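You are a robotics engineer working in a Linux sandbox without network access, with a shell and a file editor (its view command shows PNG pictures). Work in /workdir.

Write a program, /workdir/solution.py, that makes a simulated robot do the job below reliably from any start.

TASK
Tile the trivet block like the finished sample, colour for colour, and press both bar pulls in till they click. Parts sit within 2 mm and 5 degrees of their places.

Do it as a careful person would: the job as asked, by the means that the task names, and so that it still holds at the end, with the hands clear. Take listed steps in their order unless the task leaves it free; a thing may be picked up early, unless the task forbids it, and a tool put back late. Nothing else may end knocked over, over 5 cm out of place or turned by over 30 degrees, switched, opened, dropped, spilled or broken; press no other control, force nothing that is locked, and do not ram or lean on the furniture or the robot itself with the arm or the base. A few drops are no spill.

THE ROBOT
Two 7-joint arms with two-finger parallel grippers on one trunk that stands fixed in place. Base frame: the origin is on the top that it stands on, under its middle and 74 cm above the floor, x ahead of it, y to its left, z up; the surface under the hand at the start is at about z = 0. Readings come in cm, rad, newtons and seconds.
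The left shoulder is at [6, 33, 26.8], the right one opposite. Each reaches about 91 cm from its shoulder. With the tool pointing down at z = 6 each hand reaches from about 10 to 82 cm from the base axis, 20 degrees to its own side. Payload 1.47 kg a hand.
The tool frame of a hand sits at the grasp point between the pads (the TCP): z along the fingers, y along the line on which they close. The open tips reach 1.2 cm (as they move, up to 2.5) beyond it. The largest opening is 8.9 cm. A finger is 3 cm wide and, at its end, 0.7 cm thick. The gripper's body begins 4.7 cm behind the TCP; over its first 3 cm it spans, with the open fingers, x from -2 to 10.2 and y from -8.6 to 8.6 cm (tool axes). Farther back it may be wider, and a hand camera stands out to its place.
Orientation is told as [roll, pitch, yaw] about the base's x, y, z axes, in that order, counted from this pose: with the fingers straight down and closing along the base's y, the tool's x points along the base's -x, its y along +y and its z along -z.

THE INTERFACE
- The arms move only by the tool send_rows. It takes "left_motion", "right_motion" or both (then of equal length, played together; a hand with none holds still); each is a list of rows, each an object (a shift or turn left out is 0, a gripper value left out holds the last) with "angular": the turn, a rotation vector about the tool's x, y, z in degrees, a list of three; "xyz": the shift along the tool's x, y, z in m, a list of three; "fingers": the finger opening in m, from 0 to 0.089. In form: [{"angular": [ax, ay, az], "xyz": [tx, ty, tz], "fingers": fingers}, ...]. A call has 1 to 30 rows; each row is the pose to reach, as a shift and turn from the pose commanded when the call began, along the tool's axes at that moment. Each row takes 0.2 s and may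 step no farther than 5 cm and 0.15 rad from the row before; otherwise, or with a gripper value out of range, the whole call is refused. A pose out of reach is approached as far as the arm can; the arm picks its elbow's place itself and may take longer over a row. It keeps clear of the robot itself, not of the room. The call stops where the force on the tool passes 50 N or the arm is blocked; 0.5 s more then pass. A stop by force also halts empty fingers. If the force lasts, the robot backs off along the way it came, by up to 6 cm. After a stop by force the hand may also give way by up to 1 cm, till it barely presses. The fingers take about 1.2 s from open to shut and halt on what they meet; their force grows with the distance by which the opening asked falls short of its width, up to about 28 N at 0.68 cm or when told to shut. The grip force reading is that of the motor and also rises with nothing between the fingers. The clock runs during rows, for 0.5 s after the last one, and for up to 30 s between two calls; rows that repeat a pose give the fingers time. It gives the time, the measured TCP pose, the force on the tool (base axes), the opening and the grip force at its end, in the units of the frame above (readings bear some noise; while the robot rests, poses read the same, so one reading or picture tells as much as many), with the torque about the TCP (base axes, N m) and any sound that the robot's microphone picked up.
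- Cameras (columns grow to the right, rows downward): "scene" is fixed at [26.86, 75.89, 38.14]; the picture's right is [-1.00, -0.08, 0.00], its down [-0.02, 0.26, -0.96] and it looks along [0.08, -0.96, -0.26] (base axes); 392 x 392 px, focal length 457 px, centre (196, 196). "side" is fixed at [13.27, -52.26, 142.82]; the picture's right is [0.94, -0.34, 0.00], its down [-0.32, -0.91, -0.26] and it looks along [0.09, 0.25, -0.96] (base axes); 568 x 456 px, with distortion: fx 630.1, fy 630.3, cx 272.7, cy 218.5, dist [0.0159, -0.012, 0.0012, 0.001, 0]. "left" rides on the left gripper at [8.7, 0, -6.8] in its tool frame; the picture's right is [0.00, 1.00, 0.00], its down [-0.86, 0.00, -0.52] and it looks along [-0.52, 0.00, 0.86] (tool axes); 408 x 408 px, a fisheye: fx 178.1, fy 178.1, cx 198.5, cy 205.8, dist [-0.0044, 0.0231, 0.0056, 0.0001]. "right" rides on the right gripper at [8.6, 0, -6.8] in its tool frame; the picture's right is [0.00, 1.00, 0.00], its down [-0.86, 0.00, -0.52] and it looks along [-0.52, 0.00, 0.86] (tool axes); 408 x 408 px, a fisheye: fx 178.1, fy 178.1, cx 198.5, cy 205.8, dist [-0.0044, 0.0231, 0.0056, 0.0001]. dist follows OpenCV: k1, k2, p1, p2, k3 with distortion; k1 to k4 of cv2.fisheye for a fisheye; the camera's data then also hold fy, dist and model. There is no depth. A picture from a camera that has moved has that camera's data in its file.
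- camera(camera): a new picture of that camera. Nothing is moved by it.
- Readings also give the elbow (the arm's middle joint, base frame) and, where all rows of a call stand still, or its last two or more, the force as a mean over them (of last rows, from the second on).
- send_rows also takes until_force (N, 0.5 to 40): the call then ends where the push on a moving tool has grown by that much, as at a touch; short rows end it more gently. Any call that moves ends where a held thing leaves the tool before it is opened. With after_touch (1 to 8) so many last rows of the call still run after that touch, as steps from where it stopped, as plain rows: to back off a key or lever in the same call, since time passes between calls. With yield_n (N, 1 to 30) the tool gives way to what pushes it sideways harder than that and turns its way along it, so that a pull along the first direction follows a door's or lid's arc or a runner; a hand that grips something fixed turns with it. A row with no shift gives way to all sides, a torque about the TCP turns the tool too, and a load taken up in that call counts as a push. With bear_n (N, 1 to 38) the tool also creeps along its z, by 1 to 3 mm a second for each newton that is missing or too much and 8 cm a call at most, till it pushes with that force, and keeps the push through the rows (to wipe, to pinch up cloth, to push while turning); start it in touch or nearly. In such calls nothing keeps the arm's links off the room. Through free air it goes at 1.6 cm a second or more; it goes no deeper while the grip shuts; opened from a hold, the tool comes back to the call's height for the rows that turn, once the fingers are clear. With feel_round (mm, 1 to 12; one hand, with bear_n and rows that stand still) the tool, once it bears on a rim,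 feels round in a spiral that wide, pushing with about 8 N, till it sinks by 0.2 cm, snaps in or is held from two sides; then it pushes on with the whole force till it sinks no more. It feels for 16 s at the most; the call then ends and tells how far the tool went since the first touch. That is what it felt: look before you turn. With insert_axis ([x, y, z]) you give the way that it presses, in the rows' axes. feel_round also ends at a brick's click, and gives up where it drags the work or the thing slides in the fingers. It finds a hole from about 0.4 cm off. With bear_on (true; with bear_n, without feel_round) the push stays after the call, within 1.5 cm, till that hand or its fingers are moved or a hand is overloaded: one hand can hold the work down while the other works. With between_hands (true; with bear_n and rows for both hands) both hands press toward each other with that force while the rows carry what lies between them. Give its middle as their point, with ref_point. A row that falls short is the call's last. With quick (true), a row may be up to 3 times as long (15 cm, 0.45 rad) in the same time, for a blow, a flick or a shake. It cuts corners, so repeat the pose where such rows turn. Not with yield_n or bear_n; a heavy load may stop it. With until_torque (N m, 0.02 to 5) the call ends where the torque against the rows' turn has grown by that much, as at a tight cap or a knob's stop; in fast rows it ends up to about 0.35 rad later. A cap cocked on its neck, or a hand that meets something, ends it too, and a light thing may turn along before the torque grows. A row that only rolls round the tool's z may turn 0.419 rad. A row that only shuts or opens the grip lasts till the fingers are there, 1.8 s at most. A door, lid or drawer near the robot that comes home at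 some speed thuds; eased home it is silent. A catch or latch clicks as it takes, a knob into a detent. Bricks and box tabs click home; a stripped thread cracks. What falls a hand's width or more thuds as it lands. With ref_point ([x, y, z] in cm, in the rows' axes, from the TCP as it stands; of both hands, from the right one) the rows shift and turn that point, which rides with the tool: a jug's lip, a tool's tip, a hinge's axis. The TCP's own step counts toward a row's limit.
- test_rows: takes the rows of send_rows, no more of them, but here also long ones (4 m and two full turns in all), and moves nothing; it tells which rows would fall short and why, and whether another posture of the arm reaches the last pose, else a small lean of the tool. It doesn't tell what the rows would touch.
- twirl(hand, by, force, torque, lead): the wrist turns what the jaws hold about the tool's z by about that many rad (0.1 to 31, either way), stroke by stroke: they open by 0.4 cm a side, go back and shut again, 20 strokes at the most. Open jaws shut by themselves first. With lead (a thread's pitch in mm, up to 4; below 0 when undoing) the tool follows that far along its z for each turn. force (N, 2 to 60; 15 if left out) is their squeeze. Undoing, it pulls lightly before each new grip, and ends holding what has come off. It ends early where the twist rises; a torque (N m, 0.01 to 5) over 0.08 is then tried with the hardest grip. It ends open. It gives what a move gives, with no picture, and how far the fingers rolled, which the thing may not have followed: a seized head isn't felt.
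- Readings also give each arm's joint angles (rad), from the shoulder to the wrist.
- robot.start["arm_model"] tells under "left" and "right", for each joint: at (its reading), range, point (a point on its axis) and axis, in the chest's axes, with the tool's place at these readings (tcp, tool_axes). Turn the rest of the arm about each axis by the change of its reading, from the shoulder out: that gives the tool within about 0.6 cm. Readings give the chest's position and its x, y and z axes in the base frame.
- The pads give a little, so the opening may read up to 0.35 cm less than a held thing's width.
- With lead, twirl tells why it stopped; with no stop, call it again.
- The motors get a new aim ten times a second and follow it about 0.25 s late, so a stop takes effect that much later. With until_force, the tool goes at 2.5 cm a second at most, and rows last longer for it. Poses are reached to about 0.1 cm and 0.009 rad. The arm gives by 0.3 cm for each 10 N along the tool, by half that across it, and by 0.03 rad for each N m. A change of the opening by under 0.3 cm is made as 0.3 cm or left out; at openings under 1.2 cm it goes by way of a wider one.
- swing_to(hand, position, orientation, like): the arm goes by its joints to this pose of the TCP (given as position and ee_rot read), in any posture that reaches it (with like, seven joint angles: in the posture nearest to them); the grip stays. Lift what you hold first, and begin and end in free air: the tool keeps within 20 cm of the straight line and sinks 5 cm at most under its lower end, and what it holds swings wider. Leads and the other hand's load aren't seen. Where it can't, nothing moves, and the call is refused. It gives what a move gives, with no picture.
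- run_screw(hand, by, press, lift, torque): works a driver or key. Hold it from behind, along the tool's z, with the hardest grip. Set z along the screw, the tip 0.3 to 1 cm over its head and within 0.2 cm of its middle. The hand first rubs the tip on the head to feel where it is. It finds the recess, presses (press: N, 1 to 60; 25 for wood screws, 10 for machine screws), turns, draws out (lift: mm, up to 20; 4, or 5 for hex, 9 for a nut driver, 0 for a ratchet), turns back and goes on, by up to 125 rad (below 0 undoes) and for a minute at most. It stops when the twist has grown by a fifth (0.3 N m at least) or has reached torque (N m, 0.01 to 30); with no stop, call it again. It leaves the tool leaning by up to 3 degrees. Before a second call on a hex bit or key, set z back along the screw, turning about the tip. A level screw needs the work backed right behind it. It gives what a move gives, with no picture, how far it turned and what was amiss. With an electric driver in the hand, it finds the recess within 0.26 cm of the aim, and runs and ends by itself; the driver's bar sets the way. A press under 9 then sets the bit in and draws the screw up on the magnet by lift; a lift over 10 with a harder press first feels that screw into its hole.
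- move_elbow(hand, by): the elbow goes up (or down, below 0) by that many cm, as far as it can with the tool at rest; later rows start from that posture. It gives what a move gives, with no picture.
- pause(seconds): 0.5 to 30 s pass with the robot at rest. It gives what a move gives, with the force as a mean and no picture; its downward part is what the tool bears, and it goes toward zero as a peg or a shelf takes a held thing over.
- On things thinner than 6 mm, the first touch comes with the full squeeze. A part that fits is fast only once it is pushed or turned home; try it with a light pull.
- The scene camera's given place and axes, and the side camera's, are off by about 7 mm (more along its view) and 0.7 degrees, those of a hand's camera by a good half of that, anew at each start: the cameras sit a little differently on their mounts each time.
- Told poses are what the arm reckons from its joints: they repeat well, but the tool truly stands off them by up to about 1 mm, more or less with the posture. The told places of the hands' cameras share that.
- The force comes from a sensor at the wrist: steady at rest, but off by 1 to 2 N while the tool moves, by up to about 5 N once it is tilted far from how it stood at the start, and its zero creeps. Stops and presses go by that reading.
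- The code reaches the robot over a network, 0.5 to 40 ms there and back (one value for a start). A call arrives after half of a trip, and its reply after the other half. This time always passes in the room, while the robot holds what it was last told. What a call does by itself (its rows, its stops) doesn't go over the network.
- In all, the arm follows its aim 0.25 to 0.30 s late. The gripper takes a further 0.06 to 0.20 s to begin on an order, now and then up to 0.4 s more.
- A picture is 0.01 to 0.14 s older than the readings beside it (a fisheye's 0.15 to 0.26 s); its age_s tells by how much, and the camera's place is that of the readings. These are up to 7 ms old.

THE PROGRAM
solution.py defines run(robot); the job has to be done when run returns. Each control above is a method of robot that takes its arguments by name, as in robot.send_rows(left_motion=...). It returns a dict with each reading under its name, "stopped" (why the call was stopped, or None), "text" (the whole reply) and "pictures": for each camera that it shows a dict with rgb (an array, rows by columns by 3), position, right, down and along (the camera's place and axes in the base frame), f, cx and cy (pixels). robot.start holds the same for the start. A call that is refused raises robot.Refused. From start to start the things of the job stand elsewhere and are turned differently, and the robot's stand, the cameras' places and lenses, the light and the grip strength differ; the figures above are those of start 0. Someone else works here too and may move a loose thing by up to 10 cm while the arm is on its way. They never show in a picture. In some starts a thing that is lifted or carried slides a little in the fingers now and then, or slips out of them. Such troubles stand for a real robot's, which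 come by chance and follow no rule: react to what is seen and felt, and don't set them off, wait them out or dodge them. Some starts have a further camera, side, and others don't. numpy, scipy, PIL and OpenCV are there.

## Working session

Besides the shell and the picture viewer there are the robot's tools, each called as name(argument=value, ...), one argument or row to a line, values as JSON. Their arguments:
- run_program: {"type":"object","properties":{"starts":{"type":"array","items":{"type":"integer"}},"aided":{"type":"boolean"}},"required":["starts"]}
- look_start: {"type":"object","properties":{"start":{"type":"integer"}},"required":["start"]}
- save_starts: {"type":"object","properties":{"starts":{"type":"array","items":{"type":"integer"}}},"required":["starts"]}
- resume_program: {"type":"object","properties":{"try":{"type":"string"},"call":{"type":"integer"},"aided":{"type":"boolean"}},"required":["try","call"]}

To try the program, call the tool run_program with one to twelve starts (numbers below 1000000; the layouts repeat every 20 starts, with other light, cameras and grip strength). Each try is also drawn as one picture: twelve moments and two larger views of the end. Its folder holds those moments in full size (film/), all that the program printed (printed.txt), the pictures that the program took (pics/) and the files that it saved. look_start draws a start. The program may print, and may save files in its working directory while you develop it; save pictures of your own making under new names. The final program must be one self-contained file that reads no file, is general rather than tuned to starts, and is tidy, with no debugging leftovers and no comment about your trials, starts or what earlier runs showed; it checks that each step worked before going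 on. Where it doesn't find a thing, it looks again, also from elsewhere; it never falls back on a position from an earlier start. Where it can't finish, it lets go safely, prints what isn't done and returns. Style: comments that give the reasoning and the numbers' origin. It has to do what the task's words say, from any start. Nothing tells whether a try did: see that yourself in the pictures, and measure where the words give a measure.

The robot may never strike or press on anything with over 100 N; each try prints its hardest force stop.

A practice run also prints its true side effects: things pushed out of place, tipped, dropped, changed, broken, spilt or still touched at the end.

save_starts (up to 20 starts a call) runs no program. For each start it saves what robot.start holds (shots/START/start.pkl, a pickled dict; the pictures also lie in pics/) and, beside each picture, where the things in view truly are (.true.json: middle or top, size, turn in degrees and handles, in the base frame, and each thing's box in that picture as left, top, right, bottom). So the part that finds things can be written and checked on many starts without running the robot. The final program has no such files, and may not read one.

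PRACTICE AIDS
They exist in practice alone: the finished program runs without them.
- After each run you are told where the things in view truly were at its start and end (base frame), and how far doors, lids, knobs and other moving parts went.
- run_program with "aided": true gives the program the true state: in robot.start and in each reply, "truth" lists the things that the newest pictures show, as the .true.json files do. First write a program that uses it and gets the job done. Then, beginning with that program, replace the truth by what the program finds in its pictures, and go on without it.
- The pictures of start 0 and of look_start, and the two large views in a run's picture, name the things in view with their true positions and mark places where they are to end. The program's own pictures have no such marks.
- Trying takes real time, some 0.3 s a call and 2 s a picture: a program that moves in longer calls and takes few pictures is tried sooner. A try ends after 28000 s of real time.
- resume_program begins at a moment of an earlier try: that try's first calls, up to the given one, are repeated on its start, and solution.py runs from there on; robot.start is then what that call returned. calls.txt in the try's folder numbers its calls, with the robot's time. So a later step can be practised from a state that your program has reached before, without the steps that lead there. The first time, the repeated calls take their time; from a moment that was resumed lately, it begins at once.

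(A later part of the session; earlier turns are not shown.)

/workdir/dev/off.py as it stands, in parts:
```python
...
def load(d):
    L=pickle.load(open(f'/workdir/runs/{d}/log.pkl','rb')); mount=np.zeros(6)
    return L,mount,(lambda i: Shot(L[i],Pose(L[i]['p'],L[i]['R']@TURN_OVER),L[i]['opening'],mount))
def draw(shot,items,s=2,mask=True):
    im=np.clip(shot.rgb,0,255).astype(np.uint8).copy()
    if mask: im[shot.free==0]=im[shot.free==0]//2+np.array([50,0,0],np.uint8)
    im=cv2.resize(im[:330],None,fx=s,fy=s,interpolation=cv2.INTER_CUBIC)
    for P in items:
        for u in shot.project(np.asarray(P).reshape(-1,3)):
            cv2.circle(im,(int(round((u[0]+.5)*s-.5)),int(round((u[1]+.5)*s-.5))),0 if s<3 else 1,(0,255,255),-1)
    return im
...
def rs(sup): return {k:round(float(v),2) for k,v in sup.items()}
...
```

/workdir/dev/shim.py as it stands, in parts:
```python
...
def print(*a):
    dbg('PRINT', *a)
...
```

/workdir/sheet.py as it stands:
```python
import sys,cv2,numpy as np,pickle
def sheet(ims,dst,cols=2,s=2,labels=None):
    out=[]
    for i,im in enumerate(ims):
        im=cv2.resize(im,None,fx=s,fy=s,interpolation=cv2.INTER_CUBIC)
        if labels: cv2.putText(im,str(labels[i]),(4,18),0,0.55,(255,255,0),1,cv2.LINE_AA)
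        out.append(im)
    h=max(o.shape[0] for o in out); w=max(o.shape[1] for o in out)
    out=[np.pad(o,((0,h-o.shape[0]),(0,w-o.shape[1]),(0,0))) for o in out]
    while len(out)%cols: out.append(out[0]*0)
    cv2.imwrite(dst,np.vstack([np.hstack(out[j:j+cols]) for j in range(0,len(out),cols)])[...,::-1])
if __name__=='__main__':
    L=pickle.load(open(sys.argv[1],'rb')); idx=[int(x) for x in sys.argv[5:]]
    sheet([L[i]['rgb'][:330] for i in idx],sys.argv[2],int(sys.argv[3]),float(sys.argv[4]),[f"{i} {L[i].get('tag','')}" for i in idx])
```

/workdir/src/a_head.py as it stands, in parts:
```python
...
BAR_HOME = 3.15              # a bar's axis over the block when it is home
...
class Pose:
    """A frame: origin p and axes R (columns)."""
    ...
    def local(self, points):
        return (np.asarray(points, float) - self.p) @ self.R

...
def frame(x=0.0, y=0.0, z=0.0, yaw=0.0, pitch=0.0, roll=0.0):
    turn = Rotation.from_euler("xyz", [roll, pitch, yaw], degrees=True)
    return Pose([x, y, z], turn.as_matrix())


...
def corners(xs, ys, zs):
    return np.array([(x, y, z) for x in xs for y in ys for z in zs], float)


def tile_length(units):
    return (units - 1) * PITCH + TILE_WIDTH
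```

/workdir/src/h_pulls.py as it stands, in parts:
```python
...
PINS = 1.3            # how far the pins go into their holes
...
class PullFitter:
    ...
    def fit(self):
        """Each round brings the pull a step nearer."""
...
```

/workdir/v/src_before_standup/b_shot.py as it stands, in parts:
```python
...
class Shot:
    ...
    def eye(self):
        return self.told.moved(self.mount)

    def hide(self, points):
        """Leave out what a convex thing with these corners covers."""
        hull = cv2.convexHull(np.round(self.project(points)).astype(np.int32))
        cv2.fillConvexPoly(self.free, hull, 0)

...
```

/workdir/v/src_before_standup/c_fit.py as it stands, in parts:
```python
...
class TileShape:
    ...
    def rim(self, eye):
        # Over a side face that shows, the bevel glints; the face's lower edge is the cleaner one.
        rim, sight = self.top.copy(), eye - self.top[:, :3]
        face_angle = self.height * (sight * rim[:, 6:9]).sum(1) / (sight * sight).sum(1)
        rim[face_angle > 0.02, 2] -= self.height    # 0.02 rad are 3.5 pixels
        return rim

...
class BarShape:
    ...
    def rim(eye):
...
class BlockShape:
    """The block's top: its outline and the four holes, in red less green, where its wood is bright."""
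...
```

View /workdir/v/v1.png

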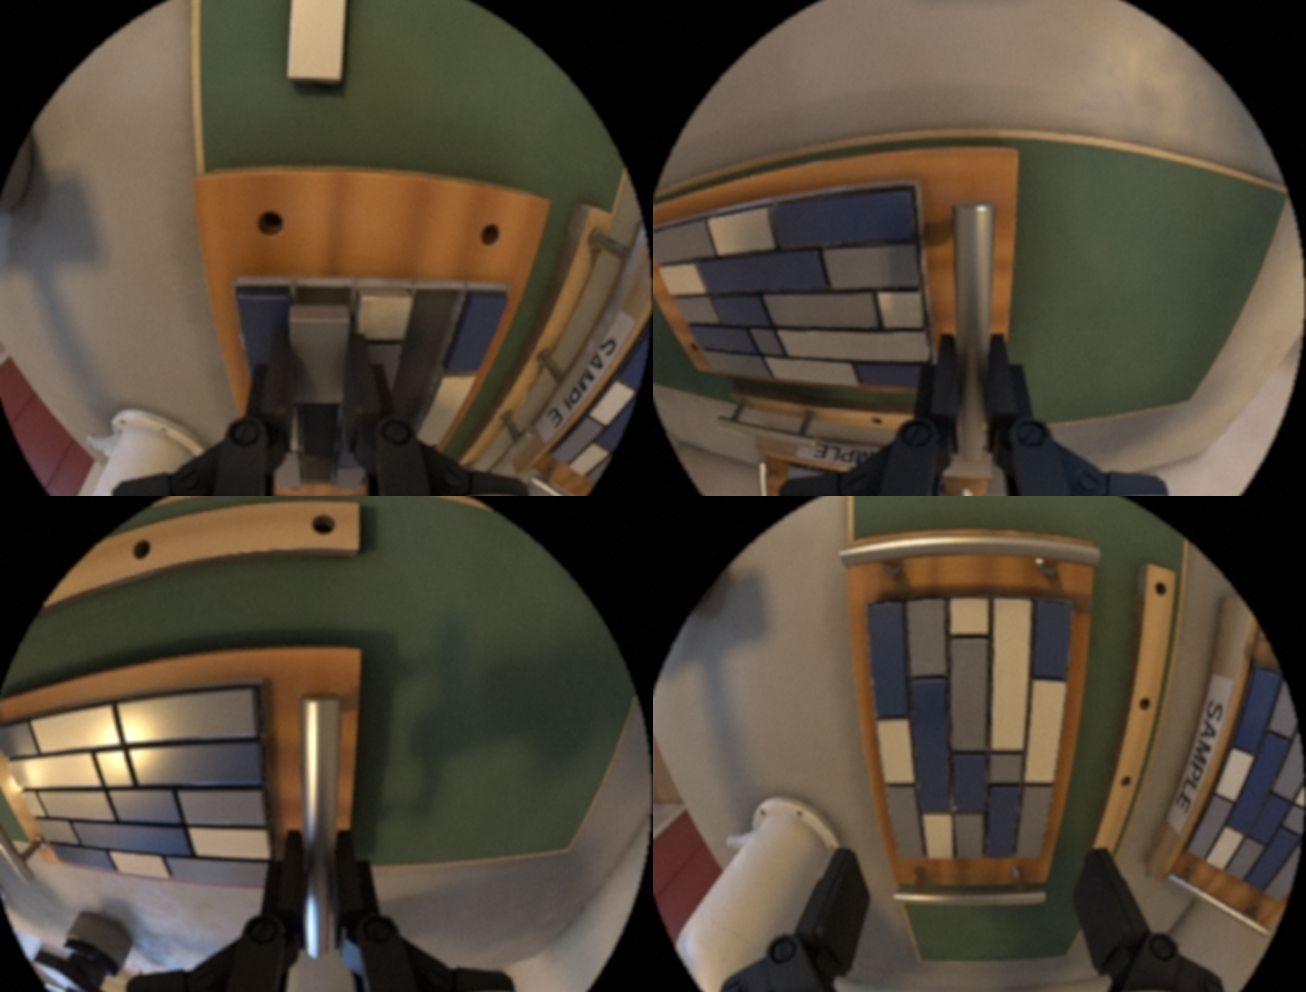

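```bash
cd /workdir/dev && cat > o26.py <<'EOF'
from off import *
def chk(d, i, show=None):
    L,mount,S=load(d); mount[:]=L[i]['mount']; sh=S(i); block=Pose(*L[i]['block'])
    if 'check_aim' in L[i]['tag']:
        sh.hide((sh.hand*frame(z=-1.5))(corners((-7, 7), (-0.8, 0.8), (0.6, -BAR_HOME - PINS))))
    elif 'place' in L[i]['tag']:
        u=[t[0] for t in L[i]['tiles'] if t[5]][0]; half=tile_length(u)/2+.2
        sh.hide((sh.hand*frame(z=-2.05))(corners((-half, half), (-1.3, 1.3), (0, -1.1))))
    seen,sup=fit(BlockShape(),block,[sh],(0.2,0.2,0,0,0,0.5),(4,2))
    T=[t for t in L[i]['reply']['truth'] if 'block' in t['name']]
    print(d[-3:],i,L[i]['tag'].split('/')[-1][:9],rs(sup),(seen(block.local(sh.hand.p))-sh.hand.p)[:2].round(2),'block',block.p.round(2),round(block.yaw,2),'seen',seen.p[:2].round(2),round(seen.yaw,2))
    return draw(sh,[seen(BlockShape().rim(seen.local(sh.eye.p))[:,:3])],2)
if __name__=='__main__':
    ims=[chk('027_start162',i) for i in (37,63,106,120,123,150,153,165,168,184,192,201)]+[chk('027_start165',i) for i in (64,78,81,97,100,112)]
    cv2.imwrite('/workdir/v/v1.png',cv2.resize(np.vstack([np.hstack([ims[0],ims[1]]),np.hstack([ims[3],ims[13]])]),None,fx=.85,fy=.85)[...,::-1])
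EOF
python3 o26.py; grep -m1 'block (' ../runs/027_start162/dbg.txt | cut -c100-; grep -m1 'block (' ../runs/027_start165/dbg.txt
```

```text
162 37 place {2: 1.0, 3: 1.0, 4: 1.0} [0.34 0.07] block [ 26.94 -20.24   3.81] -90.05 seen [ 27.26 -20.18] -90.16
162 63 place {2: 0.71, 3: 0.93, 4: 0.27} [-0.23  0.19] block [ 27.17 -20.33   3.81] -90.53 seen [ 26.92 -20.16] -89.94
162 106 check_aim {0: 1.0, 1: 1.0, 2: 1.0, 4: 0.1} [-0.02  0.07] block [ 26.98 -20.25   3.81] -90.22 seen [ 27.03 -20.18] -89.88
162 120 check_aim {0: 1.0, 1: 0.57, 3: 0.39, 4: 0.1} [0.15 0.12] block [ 26.98 -20.25   3.81] -90.22 seen [ 27.12 -20.13] -90.19
162 123 check_aim {0: 1.0, 1: 0.0, 3: 0.54, 4: 0.2} [0.11 0.09] block [ 26.96 -20.22   3.81] -90.26 seen [ 27.06 -20.13] -90.23
162 150 check_aim {0: 1.0, 1: 0.17, 3: 0.39, 4: 0.1} [0.09 0.16] block [ 26.97 -20.23   3.81] -90.17 seen [ 27.07 -20.08] -90.22
162 153 check_aim {0: 1.0, 1: 0.29, 3: 0.77, 4: 0.2} [0.1  0.19] block [ 26.93 -20.28   3.81] -90.24 seen [ 27.   -20.09] -90.15
162 165 check_aim {1: 0.17, 3: 0.72, 4: 0.2} [0.1  0.23] block [ 26.93 -20.28   3.81] -90.24 seen [ 27.01 -20.04] -90.18
162 168 check_aim {0: 1.0, 1: 0.5, 3: 0.96, 4: 0.1} [0.06 0.1 ] block [ 26.91 -20.18   3.81] -90.23 seen [ 26.97 -20.08] -90.26
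162 184 check_aim {0: 1.0, 1: 0.57, 3: 0.55, 4: 0.2} [0.18 0.09] block [ 26.91 -20.18   3.81] -90.23 seen [ 27.04 -20.08] -90.04
162 192 check_aim {0: 1.0, 1: 0.29, 3: 0.54, 4: 0.1} [0.11 0.1 ] block [ 26.91 -20.18   3.81] -90.23 seen [ 27.01 -20.08] -90.21
162 201 check_aim {0: 1.0, 1: 0.0, 3: 0.55, 4: 0.1} [0.26 0.01] block [ 26.91 -20.18   3.81] -90.23 seen [ 27.15 -20.17] -90.16
165 64 check_aim {0: 1.0, 1: 1.0, 2: 1.0, 4: 0.3} [ 0.1 -0. ] block [ 27.5  -22.01   3.85] -89.8 seen [ 27.61 -22.01] -89.72
165 78 check_aim {0: 1.0, 1: 0.83, 3: 0.2, 4: 0.3} [0.03 0.05] block [ 27.5  -22.01   3.85] -89.8 seen [ 27.51 -21.96] -89.74
165 81 check_aim {0: 1.0, 1: 0.86, 3: 0.88, 4: 0.2} [-0.04 -0.01] block [ 27.48 -21.97   3.85] -89.9 seen [ 27.41 -21.98] -89.77
165 97 check_aim {0: 1.0, 1: 0.83, 3: 0.23, 4: 0.2} [ 0.04 -0.  ] block [ 27.48 -21.97   3.85] -89.9 seen [ 27.52 -21.98] -89.88
165 100 check_aim {0: 1.0, 1: 0.83, 3: 0.38, 4: 0.2} [0.03 0.02] block [ 27.47 -21.99   3.85] -89.93 seen [ 27.49 -21.97] -89.84
165 112 check_aim {0: 1.0, 1: 0.67, 3: 0.73, 4: 0.3} [-0.03  0.03] block [ 27.47 -21.99   3.85] -89.93 seen [ 27.44 -21.96] -89.88
, 4, 2, 1, 3, 2, 2, 4, 1, 3, 2, 3, 3] [([27.0, -20.1, 2.6], -90.0)]
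  25.7 block ([ 27.5  -22.01   3.85] y-89.8 t0.0) [ 0.31 -0.07  0.8   0.04 -0.04 -0.01] [3, 2, 3, 2, 4, 2, 1, 3, 2, 2, 4, 1, 3, 2, 3, 3] [([27.5, -22.0, 2.6], -90.0)]
```

View /workdir/v/v1.png

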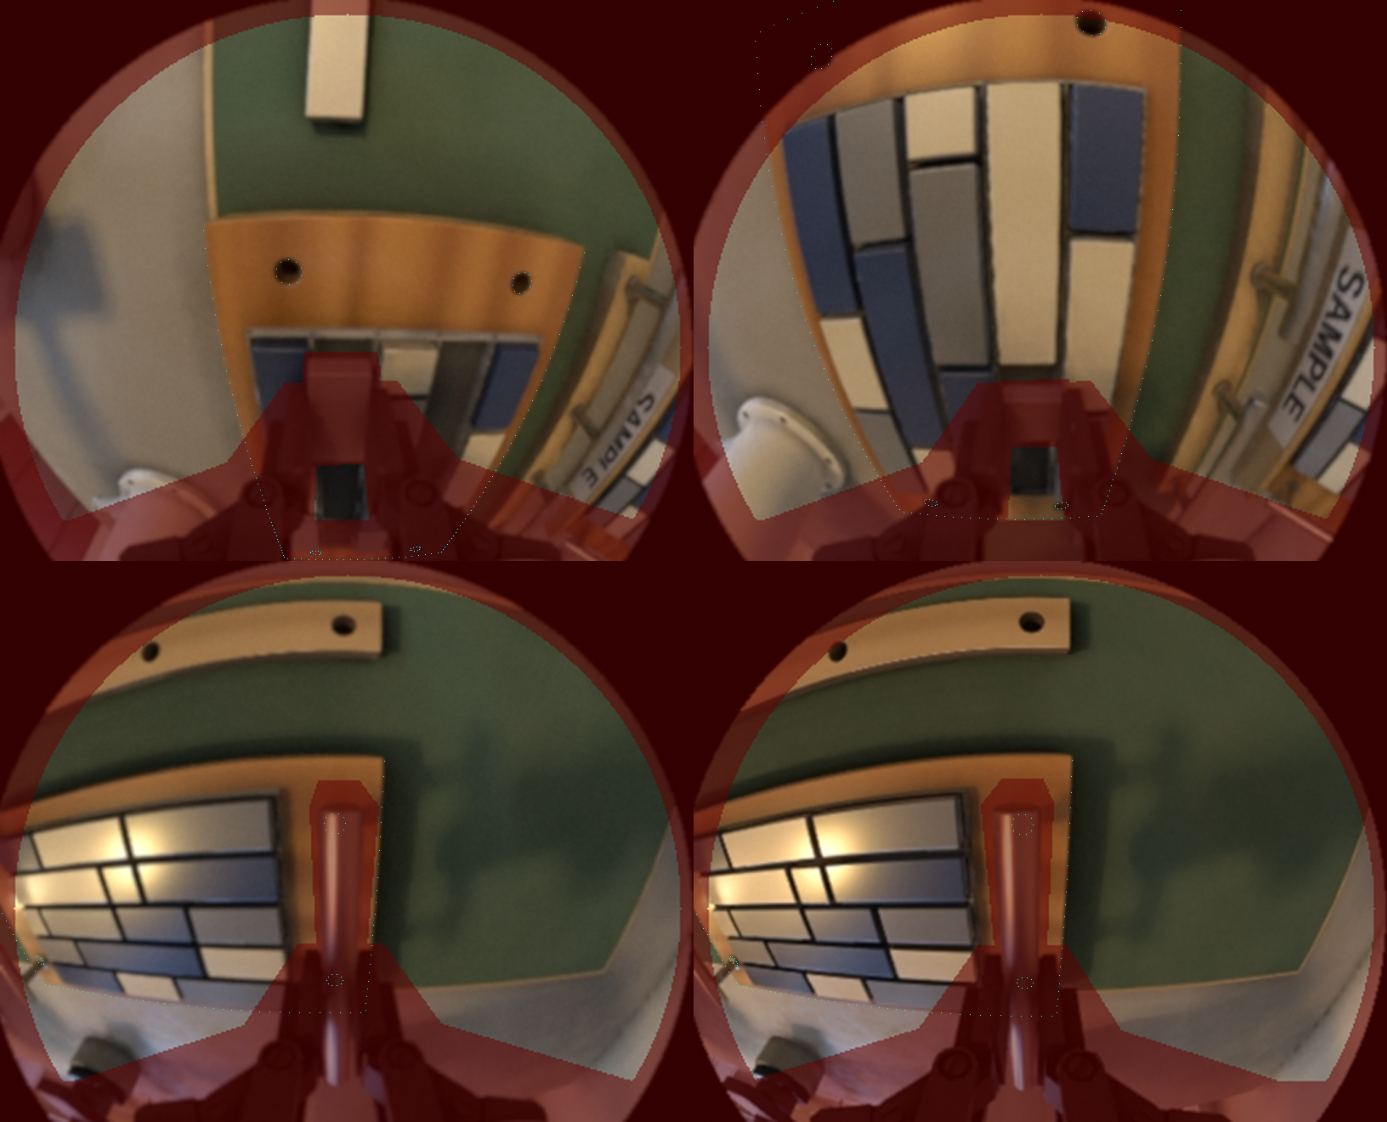

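```bash
cd /workdir && grep 'sight\|   pick\|held\|blockcheck\|feel\|MEND' runs/027_start162/dbg.txt | sed 's/  */ /g; s/(\[[^)]*)//; s/dyaw//g; s/tilt 0//g' | head -64 | cut -c1-130 | paste - - - - - | cut -c1-260; echo; for d in runs/027_*; do echo -n "$(basename $d) "; grep 'blockcheck \[' $d/dbg.txt | sed 's/.*\[//; s/\].*//' | awk '{s=sqrt($1*$1+$2*$2); if(s>m)m=s; t+=s; n++} END {printf "mean %.2f max %.2f; ", t/n, m}'; done
```

```text
 30.1 feel -0.09	 62.8 sight True 16  err [-0.22 -0.13 -0.09]  -0.1 	 68.5 pick True  3.80 2.20 err [-0.12 -0.13 -0.1 ]  0.6 	 74.1 held 17  err [-0.05 0.02 -0.09]  0.1  prior err [-0.05 0.05 -0.1 ]  0.1 	 74.1 blockcheck [0.03 0.16] 0.09
 85.6 feel 0.03	 87.2 sight True 18  err [-0.16 -0.06 -0.09]  0.0 	 92.3 pick True  3.80 2.20 err [-0.11 -0.06 -0.11]  0.2 	 96.1 held 19  err [-0.1 -0.07 -0.04]  0.1  prior err [-0.01 -0.14 -0.04]  0.1 	 96.1 blockcheck [0.04 0.09] 0.14
 106.0 feel 0.02	 109.6 sight True 20  err [-0.12 0.03 -0.09]  0.1 	 114.6 pick True  3.80 2.20 err [ 0.05 0.06 -0.2 ]  0.2 	 119.4 held 21  err [-0.13 0.05 -0.14]  -0.2 tilt 1 prior err [-0.13 0.23 -0.21]  -0.2 tilt 1	 119.4 blockcheck [-0.04 0. ] 0.10
 130.9 feel 0.07	 134.2 sight True 22  err [ 0.01 -0.01 -0.09]  0.1 	 139.2 pick True  3.80 2.20 err [ 0.12 -0.01 -0.1 ]  0.7 	 143.2 held 23  err [-0.06 0.11 -0.11]  0.2  prior err [-0.06 0.15 -0.11]  0.2 	 143.2 blockcheck [-0.01 0.12] 0.10
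 152.7 feel 0.10	 155.1 sight True 24  err [ 0.04 0.1 -0.09]  0.2 	 160.0 pick True  3.80 2.20 err [ 0.16 0.11 -0.09]  -0.0 	 165.0 held 25  err [-0.25 0.05 -0.04]  -0.0 tilt 1 prior err [-0.21 0.07 -0.07]  -0.0 tilt 1	 165.0 blockcheck [-0.07 0.28] 0.28
 174.8 feel 0.07	 177.0 sight True 26  err [-0.4 0.05 -0.09]  0.1 	 181.9 pick True  3.80 2.20 err [-0.31 0.07 -0.09]  -0.0 	 186.9 held 27  err [-0.21 0.08 -0.01]  -0.0 tilt 1 prior err [-0.18 0.12 -0. ]  -0.0 tilt 1	 186.9 blockcheck [0.05 0.29] 0.57
 199.2 feel 0.05	 202.8 sight True 28  err [-0.02 0.24 -0.09]  -0.1 	 207.8 pick True  3.80 2.20 err [ 0.12 0.24 -0.09]  -0.0 	 213.2 held 29  err [-0.1 -0.08 -0.01]  -0.0  prior err [-0.01 -0.12 -0.14]  -0.0 	 213.2 blockcheck [ 0.15 -0.2 ] 0.10
 224.4 feel -0.01	 227.4 sight True 30  err [ 0.08 -0.13 -0.09]  -0.3 	 232.3 pick True  3.80 2.20 err [ 0.12 -0.13 -0.09]  -0.2 	 236.9 held 31  err [ 0.17 -0.14 -0.12]  -0.2  prior err [ 0.21 -0.16 -0.15]  -0.2 	 236.9 blockcheck [0.26 0.02] 0.09
 249.0 feel 0.02	 250.6 sight True 32  err [ 0.17 -0.17 -0.09]  -0.5 	 255.7 pick True  3.80 2.20 err [ 0.18 -0.18 -0.08]  0.5 	 260.3 held 33  err [ 0.1 -0.23 -0.1 ]  -0.1 tilt 1 prior err [ 0.19 -0.25 -0.1 ]  -0.1 tilt 1	 260.3 blockcheck [ 0.19 -0.11] 0.03
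 272.5 feel 0.01	 274.4 sight True 34  err [ 0.15 -0.08 -0.09]  -0.2 	 279.4 pick True  3.80 2.20 err [ 0.19 -0.09 -0.11]  -0.3 	 285.0 held 35  err [-0.04 -0.3 -0.25]  -0.0  prior err [ 0.07 -0.3 -0.22]  -0.0 	 285.0 blockcheck [0.12 0.03] 0.05
 297.7 feel -0.01	 300.4 sight True 36  err [ 8.58 24.14 -3.09]  0.5 	 305.4 pick True  3.80 2.20 err [ 8.56 24.12 -3.13]  0.2 	 310.0 held 37  err [-7.79 -0.17 1.44]  0.2  prior err [-7.75 -0.17 1.41]  0.2 	 310.0 blockcheck None None
 324.7 sight False 40  err [-5.71 9.35 -0.09]  -0.2 	 394.2 feel 0.03	 397.6 sight True 56  err [-0.18 -0.18 -0.09]  -0.3 	 403.6 pick True  3.80 2.20 err [-0.09 -0.18 -0.1 ]  0.3 	 407.9 held 57  err [ 0.07 -0.18 -0.08]  -0.3 tilt 1 prior err [ 0.17 -0.16 -0.
 407.9 blockcheck [ 0.02 -0.01] 0.52	 419.8 feel -0.01	 423.2 sight True 58  err [-0.17 -0.22 -0.09]  -0.4 	 429.3 pick True  3.80 2.20 err [-0.04 -0.22 -0.08]  -0.0 	

027_start158 mean 0.06 max 0.12; 027_start159 mean 0.06 max 0.15; 027_start160 mean 0.07 max 0.20; 027_start161 mean 0.07 max 0.18; 027_start162 mean 0.15 max 0.29; 027_start163 mean 0.04 max 0.11; 027_start164 mean 0.05 max 0.12; 027_start165 mean 0.04 max 0.10; 027_start166 mean 0.07 max 0.21; 027_start167 mean 0.07 max 0.12; 027_start168 mean 0.04 max 0.09; 027_start169 mean 0.05 max 0.12; 
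```

```bash
cd /workdir && grep -h -A2 'FEEL' runs/01[4789]_*/dbg.txt runs/02[467]_*/dbg.txt | grep 'FEEL\|bear' | sed 's/.*allow a turn about the tool.s z of: //; s/", .the right tool went since the first touch://; s/.*feel_round[^(]*//' | cut -c1-70 | paste - - ; sed -n '/--- pull 1/,$p' runs/019_start140/dbg.txt | head -8 | cut -c1-150; python3 - <<'EOF'
import pickle
s=pickle.load(open('/workdir/shots/0/start.pkl','rb'))
print([ (j['range']) for j in s['arm_model']['right']['joints']] if 'joints' in s['arm_model']['right'] else s['arm_model']['right'])
EOF
```

```text
[5.236, -1.571] [-0.16, -0.39, -1.22]', 'stopped in row 8 (right hand)	 454.6    STOPPED stopped in row 8 (right hand): it sank and bears aga
([27.35 -9.41  8.65] y-0.1 t1.1) [1.0, 2.0, -0.8]	[6.283, -0.698] [-0.12, 0.01, -1.0]', 'stopped in row 8 (right hand): 
 507.5    STOPPED stopped in row 8 (right hand): it sank and bears aga	([ 26.76 -33.64   8.62] y-0.6 t1.0) [0.0, 0.0, 0.9]
[6.109, -1.571] [-0.08, -0.05, -0.93]', 'stopped in row 8 (right hand)	 505.6    STOPPED stopped in row 8 (right hand): it sank and bears aga
([27.41 -9.04  8.59] y0.5 t1.0) [0.5, -0.4, 0.6]	[5.411, -1.571] [-0.2, -0.01, -1.1]', 'stopped in row 8 (right hand): 
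 459.1    STOPPED stopped in row 8 (right hand): it sank and bears aga	([27.16 -7.86  8.52] y0.7 t2.6) [0.2, -0.1, 0.2]
[5.411, -1.571] [-0.27, -0.35, -0.56]', 'stopped in row 8 (right hand)	 595.7    STOPPED stopped in row 8 (right hand): it sank and bears aga
([26.95 -8.32  9.03] y-0.2 t0.8) [-0.3, 0.3, -0.1]	[4.887, -1.745] [-0.11, -0.05, -1.05]', 'stopped in row 8 (right hand)
 611.3    STOPPED stopped in row 8 (right hand): it sank and bears aga	([27.73 -7.65  8.6 ] y-1.6 t3.2) [-0.2, 0.7, 0.5]
[5.236, -1.745] [-0.25, 0.11, -1.11]', 'stopped in row 8 (right hand):	 608.7    STOPPED stopped in row 8 (right hand): it sank and bears aga
([26.51 -7.64  8.75] y-0.1 t0.5) [-0.1, 0.1, 1.0]	[2.443, -3.84] [-0.2, 0.34, -2.12]', 'stopped in row 8 (right hand): i
 688.9    STOPPED stopped in row 8 (right hand): it sank and bears aga	([ 26.7  -33.28   7.5 ] y-179.3 t5.7) [0.5, 0.4, -0.6]
[3.491, -3.84] [-0.15, 0.07, -0.92]', 'stopped in row 8 (right hand): 	 623.5    STOPPED stopped in row 8 (right hand): it sank and bears aga
([ 27.38 -34.9    8.61] y-179.2 t0.7) [0.9, -0.6, 2.1]	
 487.4 --- pull 1 call 296
 490.1    bar 56 ([ 8.48 14.52  1.65] y0.1 t0.0) guess ([ 8.51 14.11  1.65] y0.7 t0.0)
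 496.6    bar held ([-0.02  0.   -1.5 ] y0.0 t0.0) 1.16
 501.7    insert raised Setback('the arm does not reach there')
 501.7 PRINT a pull: the arm does not reach there
 504.1    insert raised Setback('the arm does not reach there')
 504.1 PRINT a pull: the arm does not reach there
 506.6    insert raised Setback('the arm does not reach there')
{'at': [1.43833, -0.42865, -0.86952, 2.11394, -0.33318, 1.3282, -2.44241], 'range': [[-3.05433, 3.05433], [-2.02458, 2.05949], [-3.05433, 3.05433], [-0.05236, 3.15905], [-3.05433, 3.05433], [-1.65806, 3.10669], [-3.05433, 3.05433]], 'point': [[6.0, -33.0, 0.0], [6.0, -33.0, 0.0], [4.39, -45.07, 26.65], [8.77, -42.55, 28.06], [37.2, -21.97, 26.93], [37.2, -21.97, 26.93], [43.02, -17.08, 17.23]], 'axis': [[0.0, 0.0, 1.0], [-0.9912, 0.132, 0.0], [-0.0549, -0.412, 0.9095], [-0.5478, 0.774, 0.3176], [0.743, 0.6246, -0.2406], [-0.6434, 0.7655, 0.0001], [-0.0003, -0.0001, -1.0]], 'slides': [False, False, False, False, False, False, False], 'tcp': [43.01, -17.08, 2.25], 'tool_axes': [[-1.0, 0.0003, 0.0003], [0.0003, 1.0, -0.0001], [-0.0003, -0.0001, -1.0]]}
```

```bash
cd /workdir && wc -l src/*.py && cat src/a_head.py src/b_shot.py src/c_fit.py
```

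```text
  131 src/a_head.py
   98 src/b_shot.py
  190 src/c_fit.py
  111 src/d_read.py
  145 src/e_arm.py
  297 src/f_bench.py
  296 src/g_tiles.py
  289 src/h_pulls.py
   68 src/i_run.py
 1625 total
"""Tile the trivet block like the finished sample, then press in both bar pulls.

The right arm does the job and its hand camera does all the seeing.  That
camera's told place is off by about 0.4 cm, twice what a pocket forgives, so it
is first calibrated on the block.  The pockets are read from the block's ribs
and the colours from the sample.  Each part is then looked at, gripped, measured
in the fingers, set down by touch and checked; one that was moved or has slipped
is looked for and taken again.

Lengths are in cm, forces in N.  Every frame here is upright: z up, x along the
thing's length.  The hand's frame is the tool frame turned over, so its z points
from the fingertips to the wrist and the camera rides on its -x side.
"""
import math
from contextlib import suppress
from itertools import product

import cv2
import numpy as np
from scipy.optimize import least_squares, linear_sum_assignment, minimize
from scipy.spatial.transform import Rotation

# The kit, as measured in calibrated pictures and by touch.
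BLOCK = (30.0, 16.0, 3.0)    # length, width, height of its top over the mat
MAT_HEIGHT = 0.9             # the mat's top over the table
PITCH = 2.6                  # the ribs stand on a square grid of this pitch ...
ROWS, UNITS = 5, 8           # ... with so many rows of so many units
RIB_HEIGHT = 0.5
TILE_WIDTH, TILE_HEIGHT = 2.2, 1.0
HOLE = (12.9, 4.8, 0.49)     # the pulls' holes: +-along, +-across, radius
BAR_LENGTH, BAR_RADIUS = 13.5, 0.58
POST_RADIUS = 0.45           # a bar stands on two posts ...
COLLAR_RADIUS = 0.7          # ... which end in a collar and a pin
BAR_HOME = 3.15              # a bar's axis over the block when it is home
RACK = (30.2, 2.4, 1.5)      # length, width, height of its top over the mat
BAR_IN_RACK = (8.5, 4.65)    # a racked bar's middle: +-along the rack, over the mat
EASEL = (32.0, 12.4)         # length and depth, seen from above
EASEL_TILT = 50.0            # degrees
EASEL_MIDDLE = 9.5           # the middle of the sample's tiles over the table

# The hand.
TIP = 2.5                    # nearly shut fingers end this far below the TCP
FINGER = (3.0, 0.7)          # a fingertip's width and thickness
LENS = 8.65                  # the camera rides this far to -x of the TCP
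TURN_OVER = np.diag([-1.0, 1.0, -1.0])    # hand axes <-> tool axes


class GiveUp(Exception):
    """A step failed and trying again did not help."""


class Setback(Exception):
    """A step failed in a way that a new look and a new try may mend."""


class Slipped(Setback):
    """What the hand held is gone."""


# ---------------------------------------------------------------- geometry

class Pose:
    """A frame: origin p and axes R (columns)."""

    def __init__(self, p=(0.0, 0.0, 0.0), R=None):
        self.p = np.array(p, float)
        self.R = np.eye(3) if R is None else np.array(R, float)

    def __call__(self, points):
        return np.asarray(points, float) @ self.R.T + self.p

    def __mul__(self, other):
        return Pose(self(other.p), self.R @ other.R)

    def local(self, points):
        return (np.asarray(points, float) - self.p) @ self.R

    def inverse(self):
        return Pose(-self.p @ self.R, self.R.T)

    def moved(self, step):
        """Shifted along, and turned (rad) about, its own axes."""
        return self * Pose(step[:3], Rotation.from_rotvec(step[3:]).as_matrix())

    def at_height(self, z):
        return Pose([self.p[0], self.p[1], z], self.R)

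    def levelled(self):
        return frame(*self.p, self.yaw)

    @property
    def yaw(self):
        return math.degrees(math.atan2(self.R[1, 0], self.R[0, 0]))

    @property
    def angles(self):
        """Yaw, pitch and roll; the yaw counts within the wrist's range, which ends near +90 degrees."""
        roll, pitch, yaw = Rotation.from_matrix(self.R).as_euler("xyz", degrees=True)
        return np.array([90 - (90 - yaw) % 360, pitch, roll])

    @property
    def tilt(self):
        return math.degrees(math.acos(np.clip(self.R[2, 2], -1, 1)))


def frame(x=0.0, y=0.0, z=0.0, yaw=0.0, pitch=0.0, roll=0.0):
    turn = Rotation.from_euler("xyz", [roll, pitch, yaw], degrees=True)
    return Pose([x, y, z], turn.as_matrix())


def apart(a, b):
    """Level distance between two poses."""
    return float(np.linalg.norm(a.p[:2] - b.p[:2]))


def angle_between(a, b, period=180.0):
    """Difference in yaw of things that look the same every `period` degrees."""
    return abs((a.yaw - b.yaw + period / 2) % period - period / 2)


def grid(xs, ys, z=0.0):
    x, y = np.meshgrid(xs, ys, indexing="ij")
    return np.stack([x, y, np.full(x.shape, float(z))], -1)


def corners(xs, ys, zs):
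    return np.array([(x, y, z) for x in xs for y in ys for z in zs], float)


def tile_length(units):
    return (units - 1) * PITCH + TILE_WIDTH


# ---------------------------------------------------------------- pictures

EDGE_FLOOR = 7.0    # grey levels over two pixels: about three times the cameras' grain


class Shot:
    """A picture of the hand camera, and the way between it and the room."""

    def __init__(self, picture, hand, opening, mount):
        self.rgb = np.asarray(picture["rgb"], np.float32)
        self.hand = hand
        self.mount = mount    # the camera's error on its mount, shared by all shots
        u, _, vt = np.linalg.svd(np.stack([picture[k] for k in ("right", "down", "along")], 1))
        self.told = Pose(picture["position"], u @ vt)
        self.focal = np.array([picture["f"], picture.get("fy", picture["f"])])
        # The told centre counts from a pixel's corner, OpenCV from its middle.
        self.centre = np.array([picture["cx"], picture["cy"]]) - 0.5
        self.dist = picture["dist"]
        self.free = np.zeros(self.rgb.shape[:2], np.uint8)
        size = len(self.free)
        cv2.circle(self.free, (size // 2, size // 2), size // 2 - 8, 1, -1)
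        self.free[3 * size // 4:] = 0    # the palm fills the lowest quarter
        pad = opening / 2
        tip, knuckle, link = (corners((-1.6, 1.6), (pad - 0.1, outer), (z,))
                              for outer, z in ((pad + 1.0, -TIP - 0.15), (pad + 2.2, 1.2), (9.0, 5.0)))
        for side in (-1, 1):
            self.hide(hand(np.vstack([tip, knuckle]) * [1, side, 1]))
            self.hide(hand(np.vstack([knuckle, link]) * [1, side, 1]))

    @property
    def eye(self):
        return self.told.moved(self.mount)

    def hide(self, points):
        """Leave out what a convex thing with these corners covers."""
        hull = cv2.convexHull(np.round(self.project(points)).astype(np.int32))
        cv2.fillConvexPoly(self.free, hull, 0)

    def project(self, points):
        q = self.eye.local(points)
        radius = np.hypot(q[..., 0], q[..., 1]) + 1e-9
        angle = np.arctan2(radius, q[..., 2])
        a2, k = angle * angle, self.dist
        bent = angle * (1 + a2 * (k[0] + a2 * (k[1] + a2 * (k[2] + a2 * k[3]))))
        return q[..., :2] * (bent / radius)[..., None] * self.focal + self.centre

    def read(self, pixels, image):
        """Values of an image at a 2-D array of pixels, and which of them show the room."""
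        pixels = pixels.astype(np.float32)
        values = cv2.remap(image, pixels, None, cv2.INTER_CUBIC)
        return values, cv2.remap(self.free, pixels, None, cv2.INTER_NEAREST) > 0

    def sample(self, points, image=None):
        return self.read(self.project(points), self.rgb if image is None else image)

    def colour(self, pose, length, width=TILE_WIDTH):
        """Log colour of a tile's top, or None if it is not in view.

        Glare only ever adds light, so the darker part of the face is taken."""
        patch = grid(np.linspace(-1, 1, 15) * (length / 2 - 0.45), np.linspace(-1, 1, 5) * 0.27 * width)
        values, seen = self.sample(pose(patch))
        if seen.mean() < 0.6:
            return None
        values = values[seen]
        darker = values[np.argsort(values.sum(1))[:len(values) // 2]]
        return np.log(np.maximum(darker.mean(0), 1.0))

    def edges(self, image, points, outward, reach):
        """Look for an edge near each point, `reach` pixels either way.

        A one-channel image has to fall on the way out; in colour any change
        counts.  Of several edges the innermost is taken, because shadows, side
        faces and neighbours all lie farther out than a thing's own rim.
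        Gives the pixels found, the edges' normals, and which points are in view
        and which of them have an edge."""
        pixels = self.project(points[0])
        along = self.project(points[0] + 0.02 * points[1]) - pixels
        along /= np.linalg.norm(along, axis=1, keepdims=True) + 1e-12
        normal = along[:, ::-1] * [1, -1]
        out = self.project(points[0] + 0.02 * outward) - pixels
        normal *= np.where((out * normal).sum(1) < 0, -1, 1)[:, None]
        steps = np.arange(-reach - 1, reach + 1.01, 0.25)
        line = pixels[:, None] + steps[:, None] * normal[:, None]
        profile, seen = self.read(line, image)
        for side in (-1, 1):
            profile = profile + self.read(line + side * along[:, None], image)[0]
        change = (profile[:, :-8] - profile[:, 8:]) / 3    # over two pixels
        change = np.linalg.norm(change, axis=2) if change.ndim == 3 else change
        before, here, after = change[:, :-2], change[:, 1:-1], change[:, 2:]
        floor = np.maximum(EDGE_FLOOR, 0.5 * change.max(1, keepdims=True))
        peak = (here >= before) & (here > after) & (here > floor)
        row, i = np.arange(len(pixels)), peak.argmax(1)
        a, b, c = before[row, i], here[row, i], after[row, i]
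        offset = steps[i + 5] + 0.125 * (a - c) / np.minimum(a - 2 * b + c, -1e-6) * peak.any(1)
        seen = seen.all(1)
        return pixels + offset[:, None] * normal, normal, seen, seen & peak.any(1)


# ---------------------------------------------------------------- fitting outlines

def rectangle_rim(length, width, spacing):
    """Points on a rectangle's four sides: place, direction, way out, side number."""
    parts = []
    for side, (out, half, run) in enumerate([((1, 0, 0), length / 2, width), ((-1, 0, 0), length / 2, width),
                                             ((0, 1, 0), width / 2, length), ((0, -1, 0), width / 2, length)]):
        out = np.array(out, float)
        along = np.cross([0, 0, 1], out)
        count = max(7, round(run / spacing))
        for u in np.linspace(0.3 - run / 2, run / 2 - 0.3, count):
            parts.append([*(half * out + u * along), *along, *out, side])
    return np.array(parts)


class TileShape:
    """A tile's outline; its pose is that of its top face."""

    def __init__(self, length, width=TILE_WIDTH, height=TILE_HEIGHT):
        self.width, self.height = width, height
        self.top = rectangle_rim(length, width, 0.3)

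    def rim(self, eye):
        # Over a side face that shows, the bevel glints; the face's lower edge is the cleaner one.
        rim, sight = self.top.copy(), eye - self.top[:, :3]
        face_angle = self.height * (sight * rim[:, 6:9]).sum(1) / (sight * sight).sum(1)
        rim[face_angle > 0.02, 2] -= self.height    # 0.02 rad are 3.5 pixels
        return rim

    @staticmethod
    def image(shot):
        # Glints on the bevels and the ribs are thin bright lines, which would double the edges.
        return cv2.morphologyEx(shot.rgb, cv2.MORPH_OPEN, np.ones((3, 3)))


class BarShape:
    """A pull's bar, in blue over red, where steel stands out from wood whatever it mirrors."""

    @staticmethod
    def rim(eye):
        toward = np.array([0.0, *eye[1:]]) / np.linalg.norm(eye[1:])
        along = np.array([1.0, 0.0, 0.0])
        beside = np.cross(toward, along)
        parts = []
        for side, way in enumerate((1, -1)):
            # An end face mirrors the wood, so the bar seems to end at that face's upper arc.
            for angle in np.linspace(-0.6, 0.6, 7):
                point = way * BAR_LENGTH / 2 * along + BAR_RADIUS * (math.cos(angle) * toward + math.sin(angle) * beside)
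                parts.append([*point, *beside, *(way * along), side])
            for x in np.linspace(-0.47, 0.47, 30) * BAR_LENGTH:
                parts.append([*(x * along + way * BAR_RADIUS * beside), *along, *(way * beside), side + 2])
        return np.array(parts)

    @staticmethod
    def image(shot):
        return 80 * np.minimum(np.log((shot.rgb[..., 2] + 10) / (shot.rgb[..., 0] + 10)), -0.2)


class BlockShape:
    """The block's top: its outline and the four holes, in red less green, where its wood is bright."""

    def __init__(self):
        holes = []
        for x, y, _ in corners((-HOLE[0], HOLE[0]), (-HOLE[1], HOLE[1]), (0,)):
            for angle in np.linspace(0, 2 * np.pi, 10, endpoint=False):
                c, s = math.cos(angle), math.sin(angle)
                holes.append([x + HOLE[2] * c, y + HOLE[2] * s, 0, -s, c, 0, -c, -s, 0, 4])
        self.outline, self.holes = rectangle_rim(*BLOCK[:2], 0.7), np.array(holes)

    def rim(self, eye):
        # Where a side face shows, wood meets wood and the top's edge is not to be seen.
        face_hidden = ((self.outline[:, :3] - eye) * self.outline[:, 6:9]).sum(1) > 0.3
        return np.vstack([self.outline[face_hidden], self.holes])

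    @staticmethod
    def image(shot):
        return shot.rgb[..., 0] - shot.rgb[..., 1]


def fit(shape, pose, shots, slack, reaches=(4, 2.5, 1.5), mount_slack=None, within=1.4):
    """Lay a shape's rim on the edges in the shots.

    `slack` tells how far the pose may be off along and about its own axes (cm,
    degrees; 0 holds that one).  With `mount_slack` the camera's mount is fitted
    as well.  Gives the pose and, for each side of the shape that is in view, the
    share of it that has an edge `within` so many pixels; 1.4 are a bevel's width."""
    mount = shots[0].mount
    slack = np.concatenate([slack, np.zeros(6) if mount_slack is None else mount_slack])
    slack = slack * np.tile(np.repeat([1.0, math.pi / 180], 3), 2)
    free, state, mount_before = slack > 0, np.zeros(12), mount.copy()
    images = [shape.image(shot) for shot in shots]

    def place(values):
        state[free] = values * slack[free]
        mount[:] = mount_before + state[6:]
        return pose.moved(state[:6])

    def misses(values):
        now = place(values)
        return [((shot.project(now(rim[:, :3])) - pixels) * normal).sum(1)
                for shot, (rim, pixels, normal, _, _) in zip(shots, found)]

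    def cost(values):
        # Edges are good to 0.3 px; the logarithm keeps stray ones from pulling.
        miss = np.concatenate([m[f[4]] for m, f in zip(misses(values), found)]) / 0.3
        scale = reach * 1.3
        return np.concatenate([np.sign(miss) * scale * np.sqrt(np.log1p((miss / scale) ** 2)), 2 * values])

    values = np.zeros(free.sum())
    for reach in reaches:
        now, found = place(values), []
        for shot, image in zip(shots, images):
            rim = shape.rim(now.local(shot.eye.p))
            found.append((rim, *shot.edges(image, (now(rim[:, :3]), rim[:, 3:6] @ now.R.T),
                                           rim[:, 6:9] @ now.R.T, reach)))
        values = least_squares(cost, values, method="lm", xtol=1e-4, ftol=1e-4).x
    close = np.concatenate([(np.abs(m) < within) & f[4] for m, f in zip(misses(values), found)])
    seen = np.concatenate([f[3] for f in found])
    sides = np.concatenate([f[0][:, 9] for f in found])
    support = {int(side): close[seen & (sides == side)].mean()
               for side in set(sides) if (seen & (sides == side)).sum() >= 4}
    return place(values), support


# ---------------------------------------------------------------- searching

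CELL = 0.12    # cm to a pixel of a top view: about what the camera resolves from 20 cm
HUE_WEIGHT = 2.5    # light and shade change brightness far more than hue, so hue weighs more


def tones(image, blur):
    """Log colours, in which a step is the same in light and in shade."""
    image = np.log(cv2.GaussianBlur(np.maximum(image, 0), (0, 0), blur) + 15)
    light = image.mean(2, keepdims=True)
    return light + HUE_WEIGHT * (image - light)


def shifted(image, rows, columns):
    move = np.float32([[1, 0, -columns], [0, 1, -rows]])
    return cv2.warpAffine(image, move, image.shape[::-1])


def find_rectangles(shots, middle, reach, sizes, cell=CELL, plain=True, most=12):
    """Level rectangles of the given sizes at the height of `middle`, within `reach` of it.

    All four sides have to show an edge, so a piece of a longer thing or a gap
    between things scores low.  Gives (score, index of the size, pose), best first."""
    steps = np.arange(-reach, reach, cell)
    count = len(steps)
    views = []
    for shot in shots:
        top, seen = shot.sample(grid(steps, steps) + middle)
        views.append(np.dstack([tones(top, 1.3), cv2.erode(np.float32(seen), np.ones((5, 5)))]))
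    turn = min(6.0, math.degrees(4 * cell / max(max(size) for size in sizes)))
    best = np.zeros((len(sizes), count, count), np.float32)
    best_yaw = np.zeros_like(best)
    for yaw in np.linspace(0, 180, round(180 / turn), endpoint=False):
        warp = cv2.getRotationMatrix2D(((count - 1) / 2,) * 2, -yaw, 1)
        ends = sides = busy = weight = 0
        for view in views:
            turned = cv2.warpAffine(view, warp, (count, count))
            colour, seen = turned[..., :3], np.float32(turned[..., 3] > 0.99)
            gx, gy = (np.sqrt(cv2.transform(cv2.Sobel(colour, -1, *d) ** 2, np.ones((1, 3)))) / 4
                      for d in ((0, 1), (1, 0)))
            total = gx + gy + 0.2    # a step of 20 % counts half, a stronger one little more
            ends = ends + seen * np.maximum(gx - gy, 0) / total
            sides = sides + seen * np.maximum(gy - gx, 0) / total
            busy = busy + seen * (gx + gy) / total
            weight = weight + seen
        ends, sides, busy = (a / np.maximum(weight, 1) for a in (ends, sides, busy))
        for k, size in enumerate(sizes):
            length, width = (s / cell for s in size)
            end = cv2.blur(ends, (int(width - 2) | 1, 1))
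            side = cv2.blur(sides, (1, int(length - 2) | 1))
            four = [shifted(end, s * length / 2, 0) for s in (-1, 1)] + [shifted(side, 0, s * width / 2) for s in (-1, 1)]
            score = 4 / sum(1 / (a + 1e-3) for a in four)
            if plain:
                score -= 0.8 * cv2.blur(busy, (max(1, int(width - 9)) | 1, max(1, int(length - 9)) | 1))
            score = cv2.warpAffine(score, warp, (count, count), flags=cv2.INTER_LINEAR | cv2.WARP_INVERSE_MAP)
            better = score > best[k]
            best[k][better], best_yaw[k][better] = score[better], yaw
    hits = []
    for k in range(len(sizes)):
        peaks = (best[k] == cv2.dilate(best[k], np.ones((11, 11)))) & (best[k] > 0.05)
        found = [(float(best[k, i, j]), k, frame(*(middle + [steps[i], steps[j], 0]), float(best_yaw[k, i, j]) - 180))
                 for i, j in np.argwhere(peaks)]
        hits += sorted(found, key=lambda hit: -hit[0])[:most]
    return sorted(hits, key=lambda hit: -hit[0])
```

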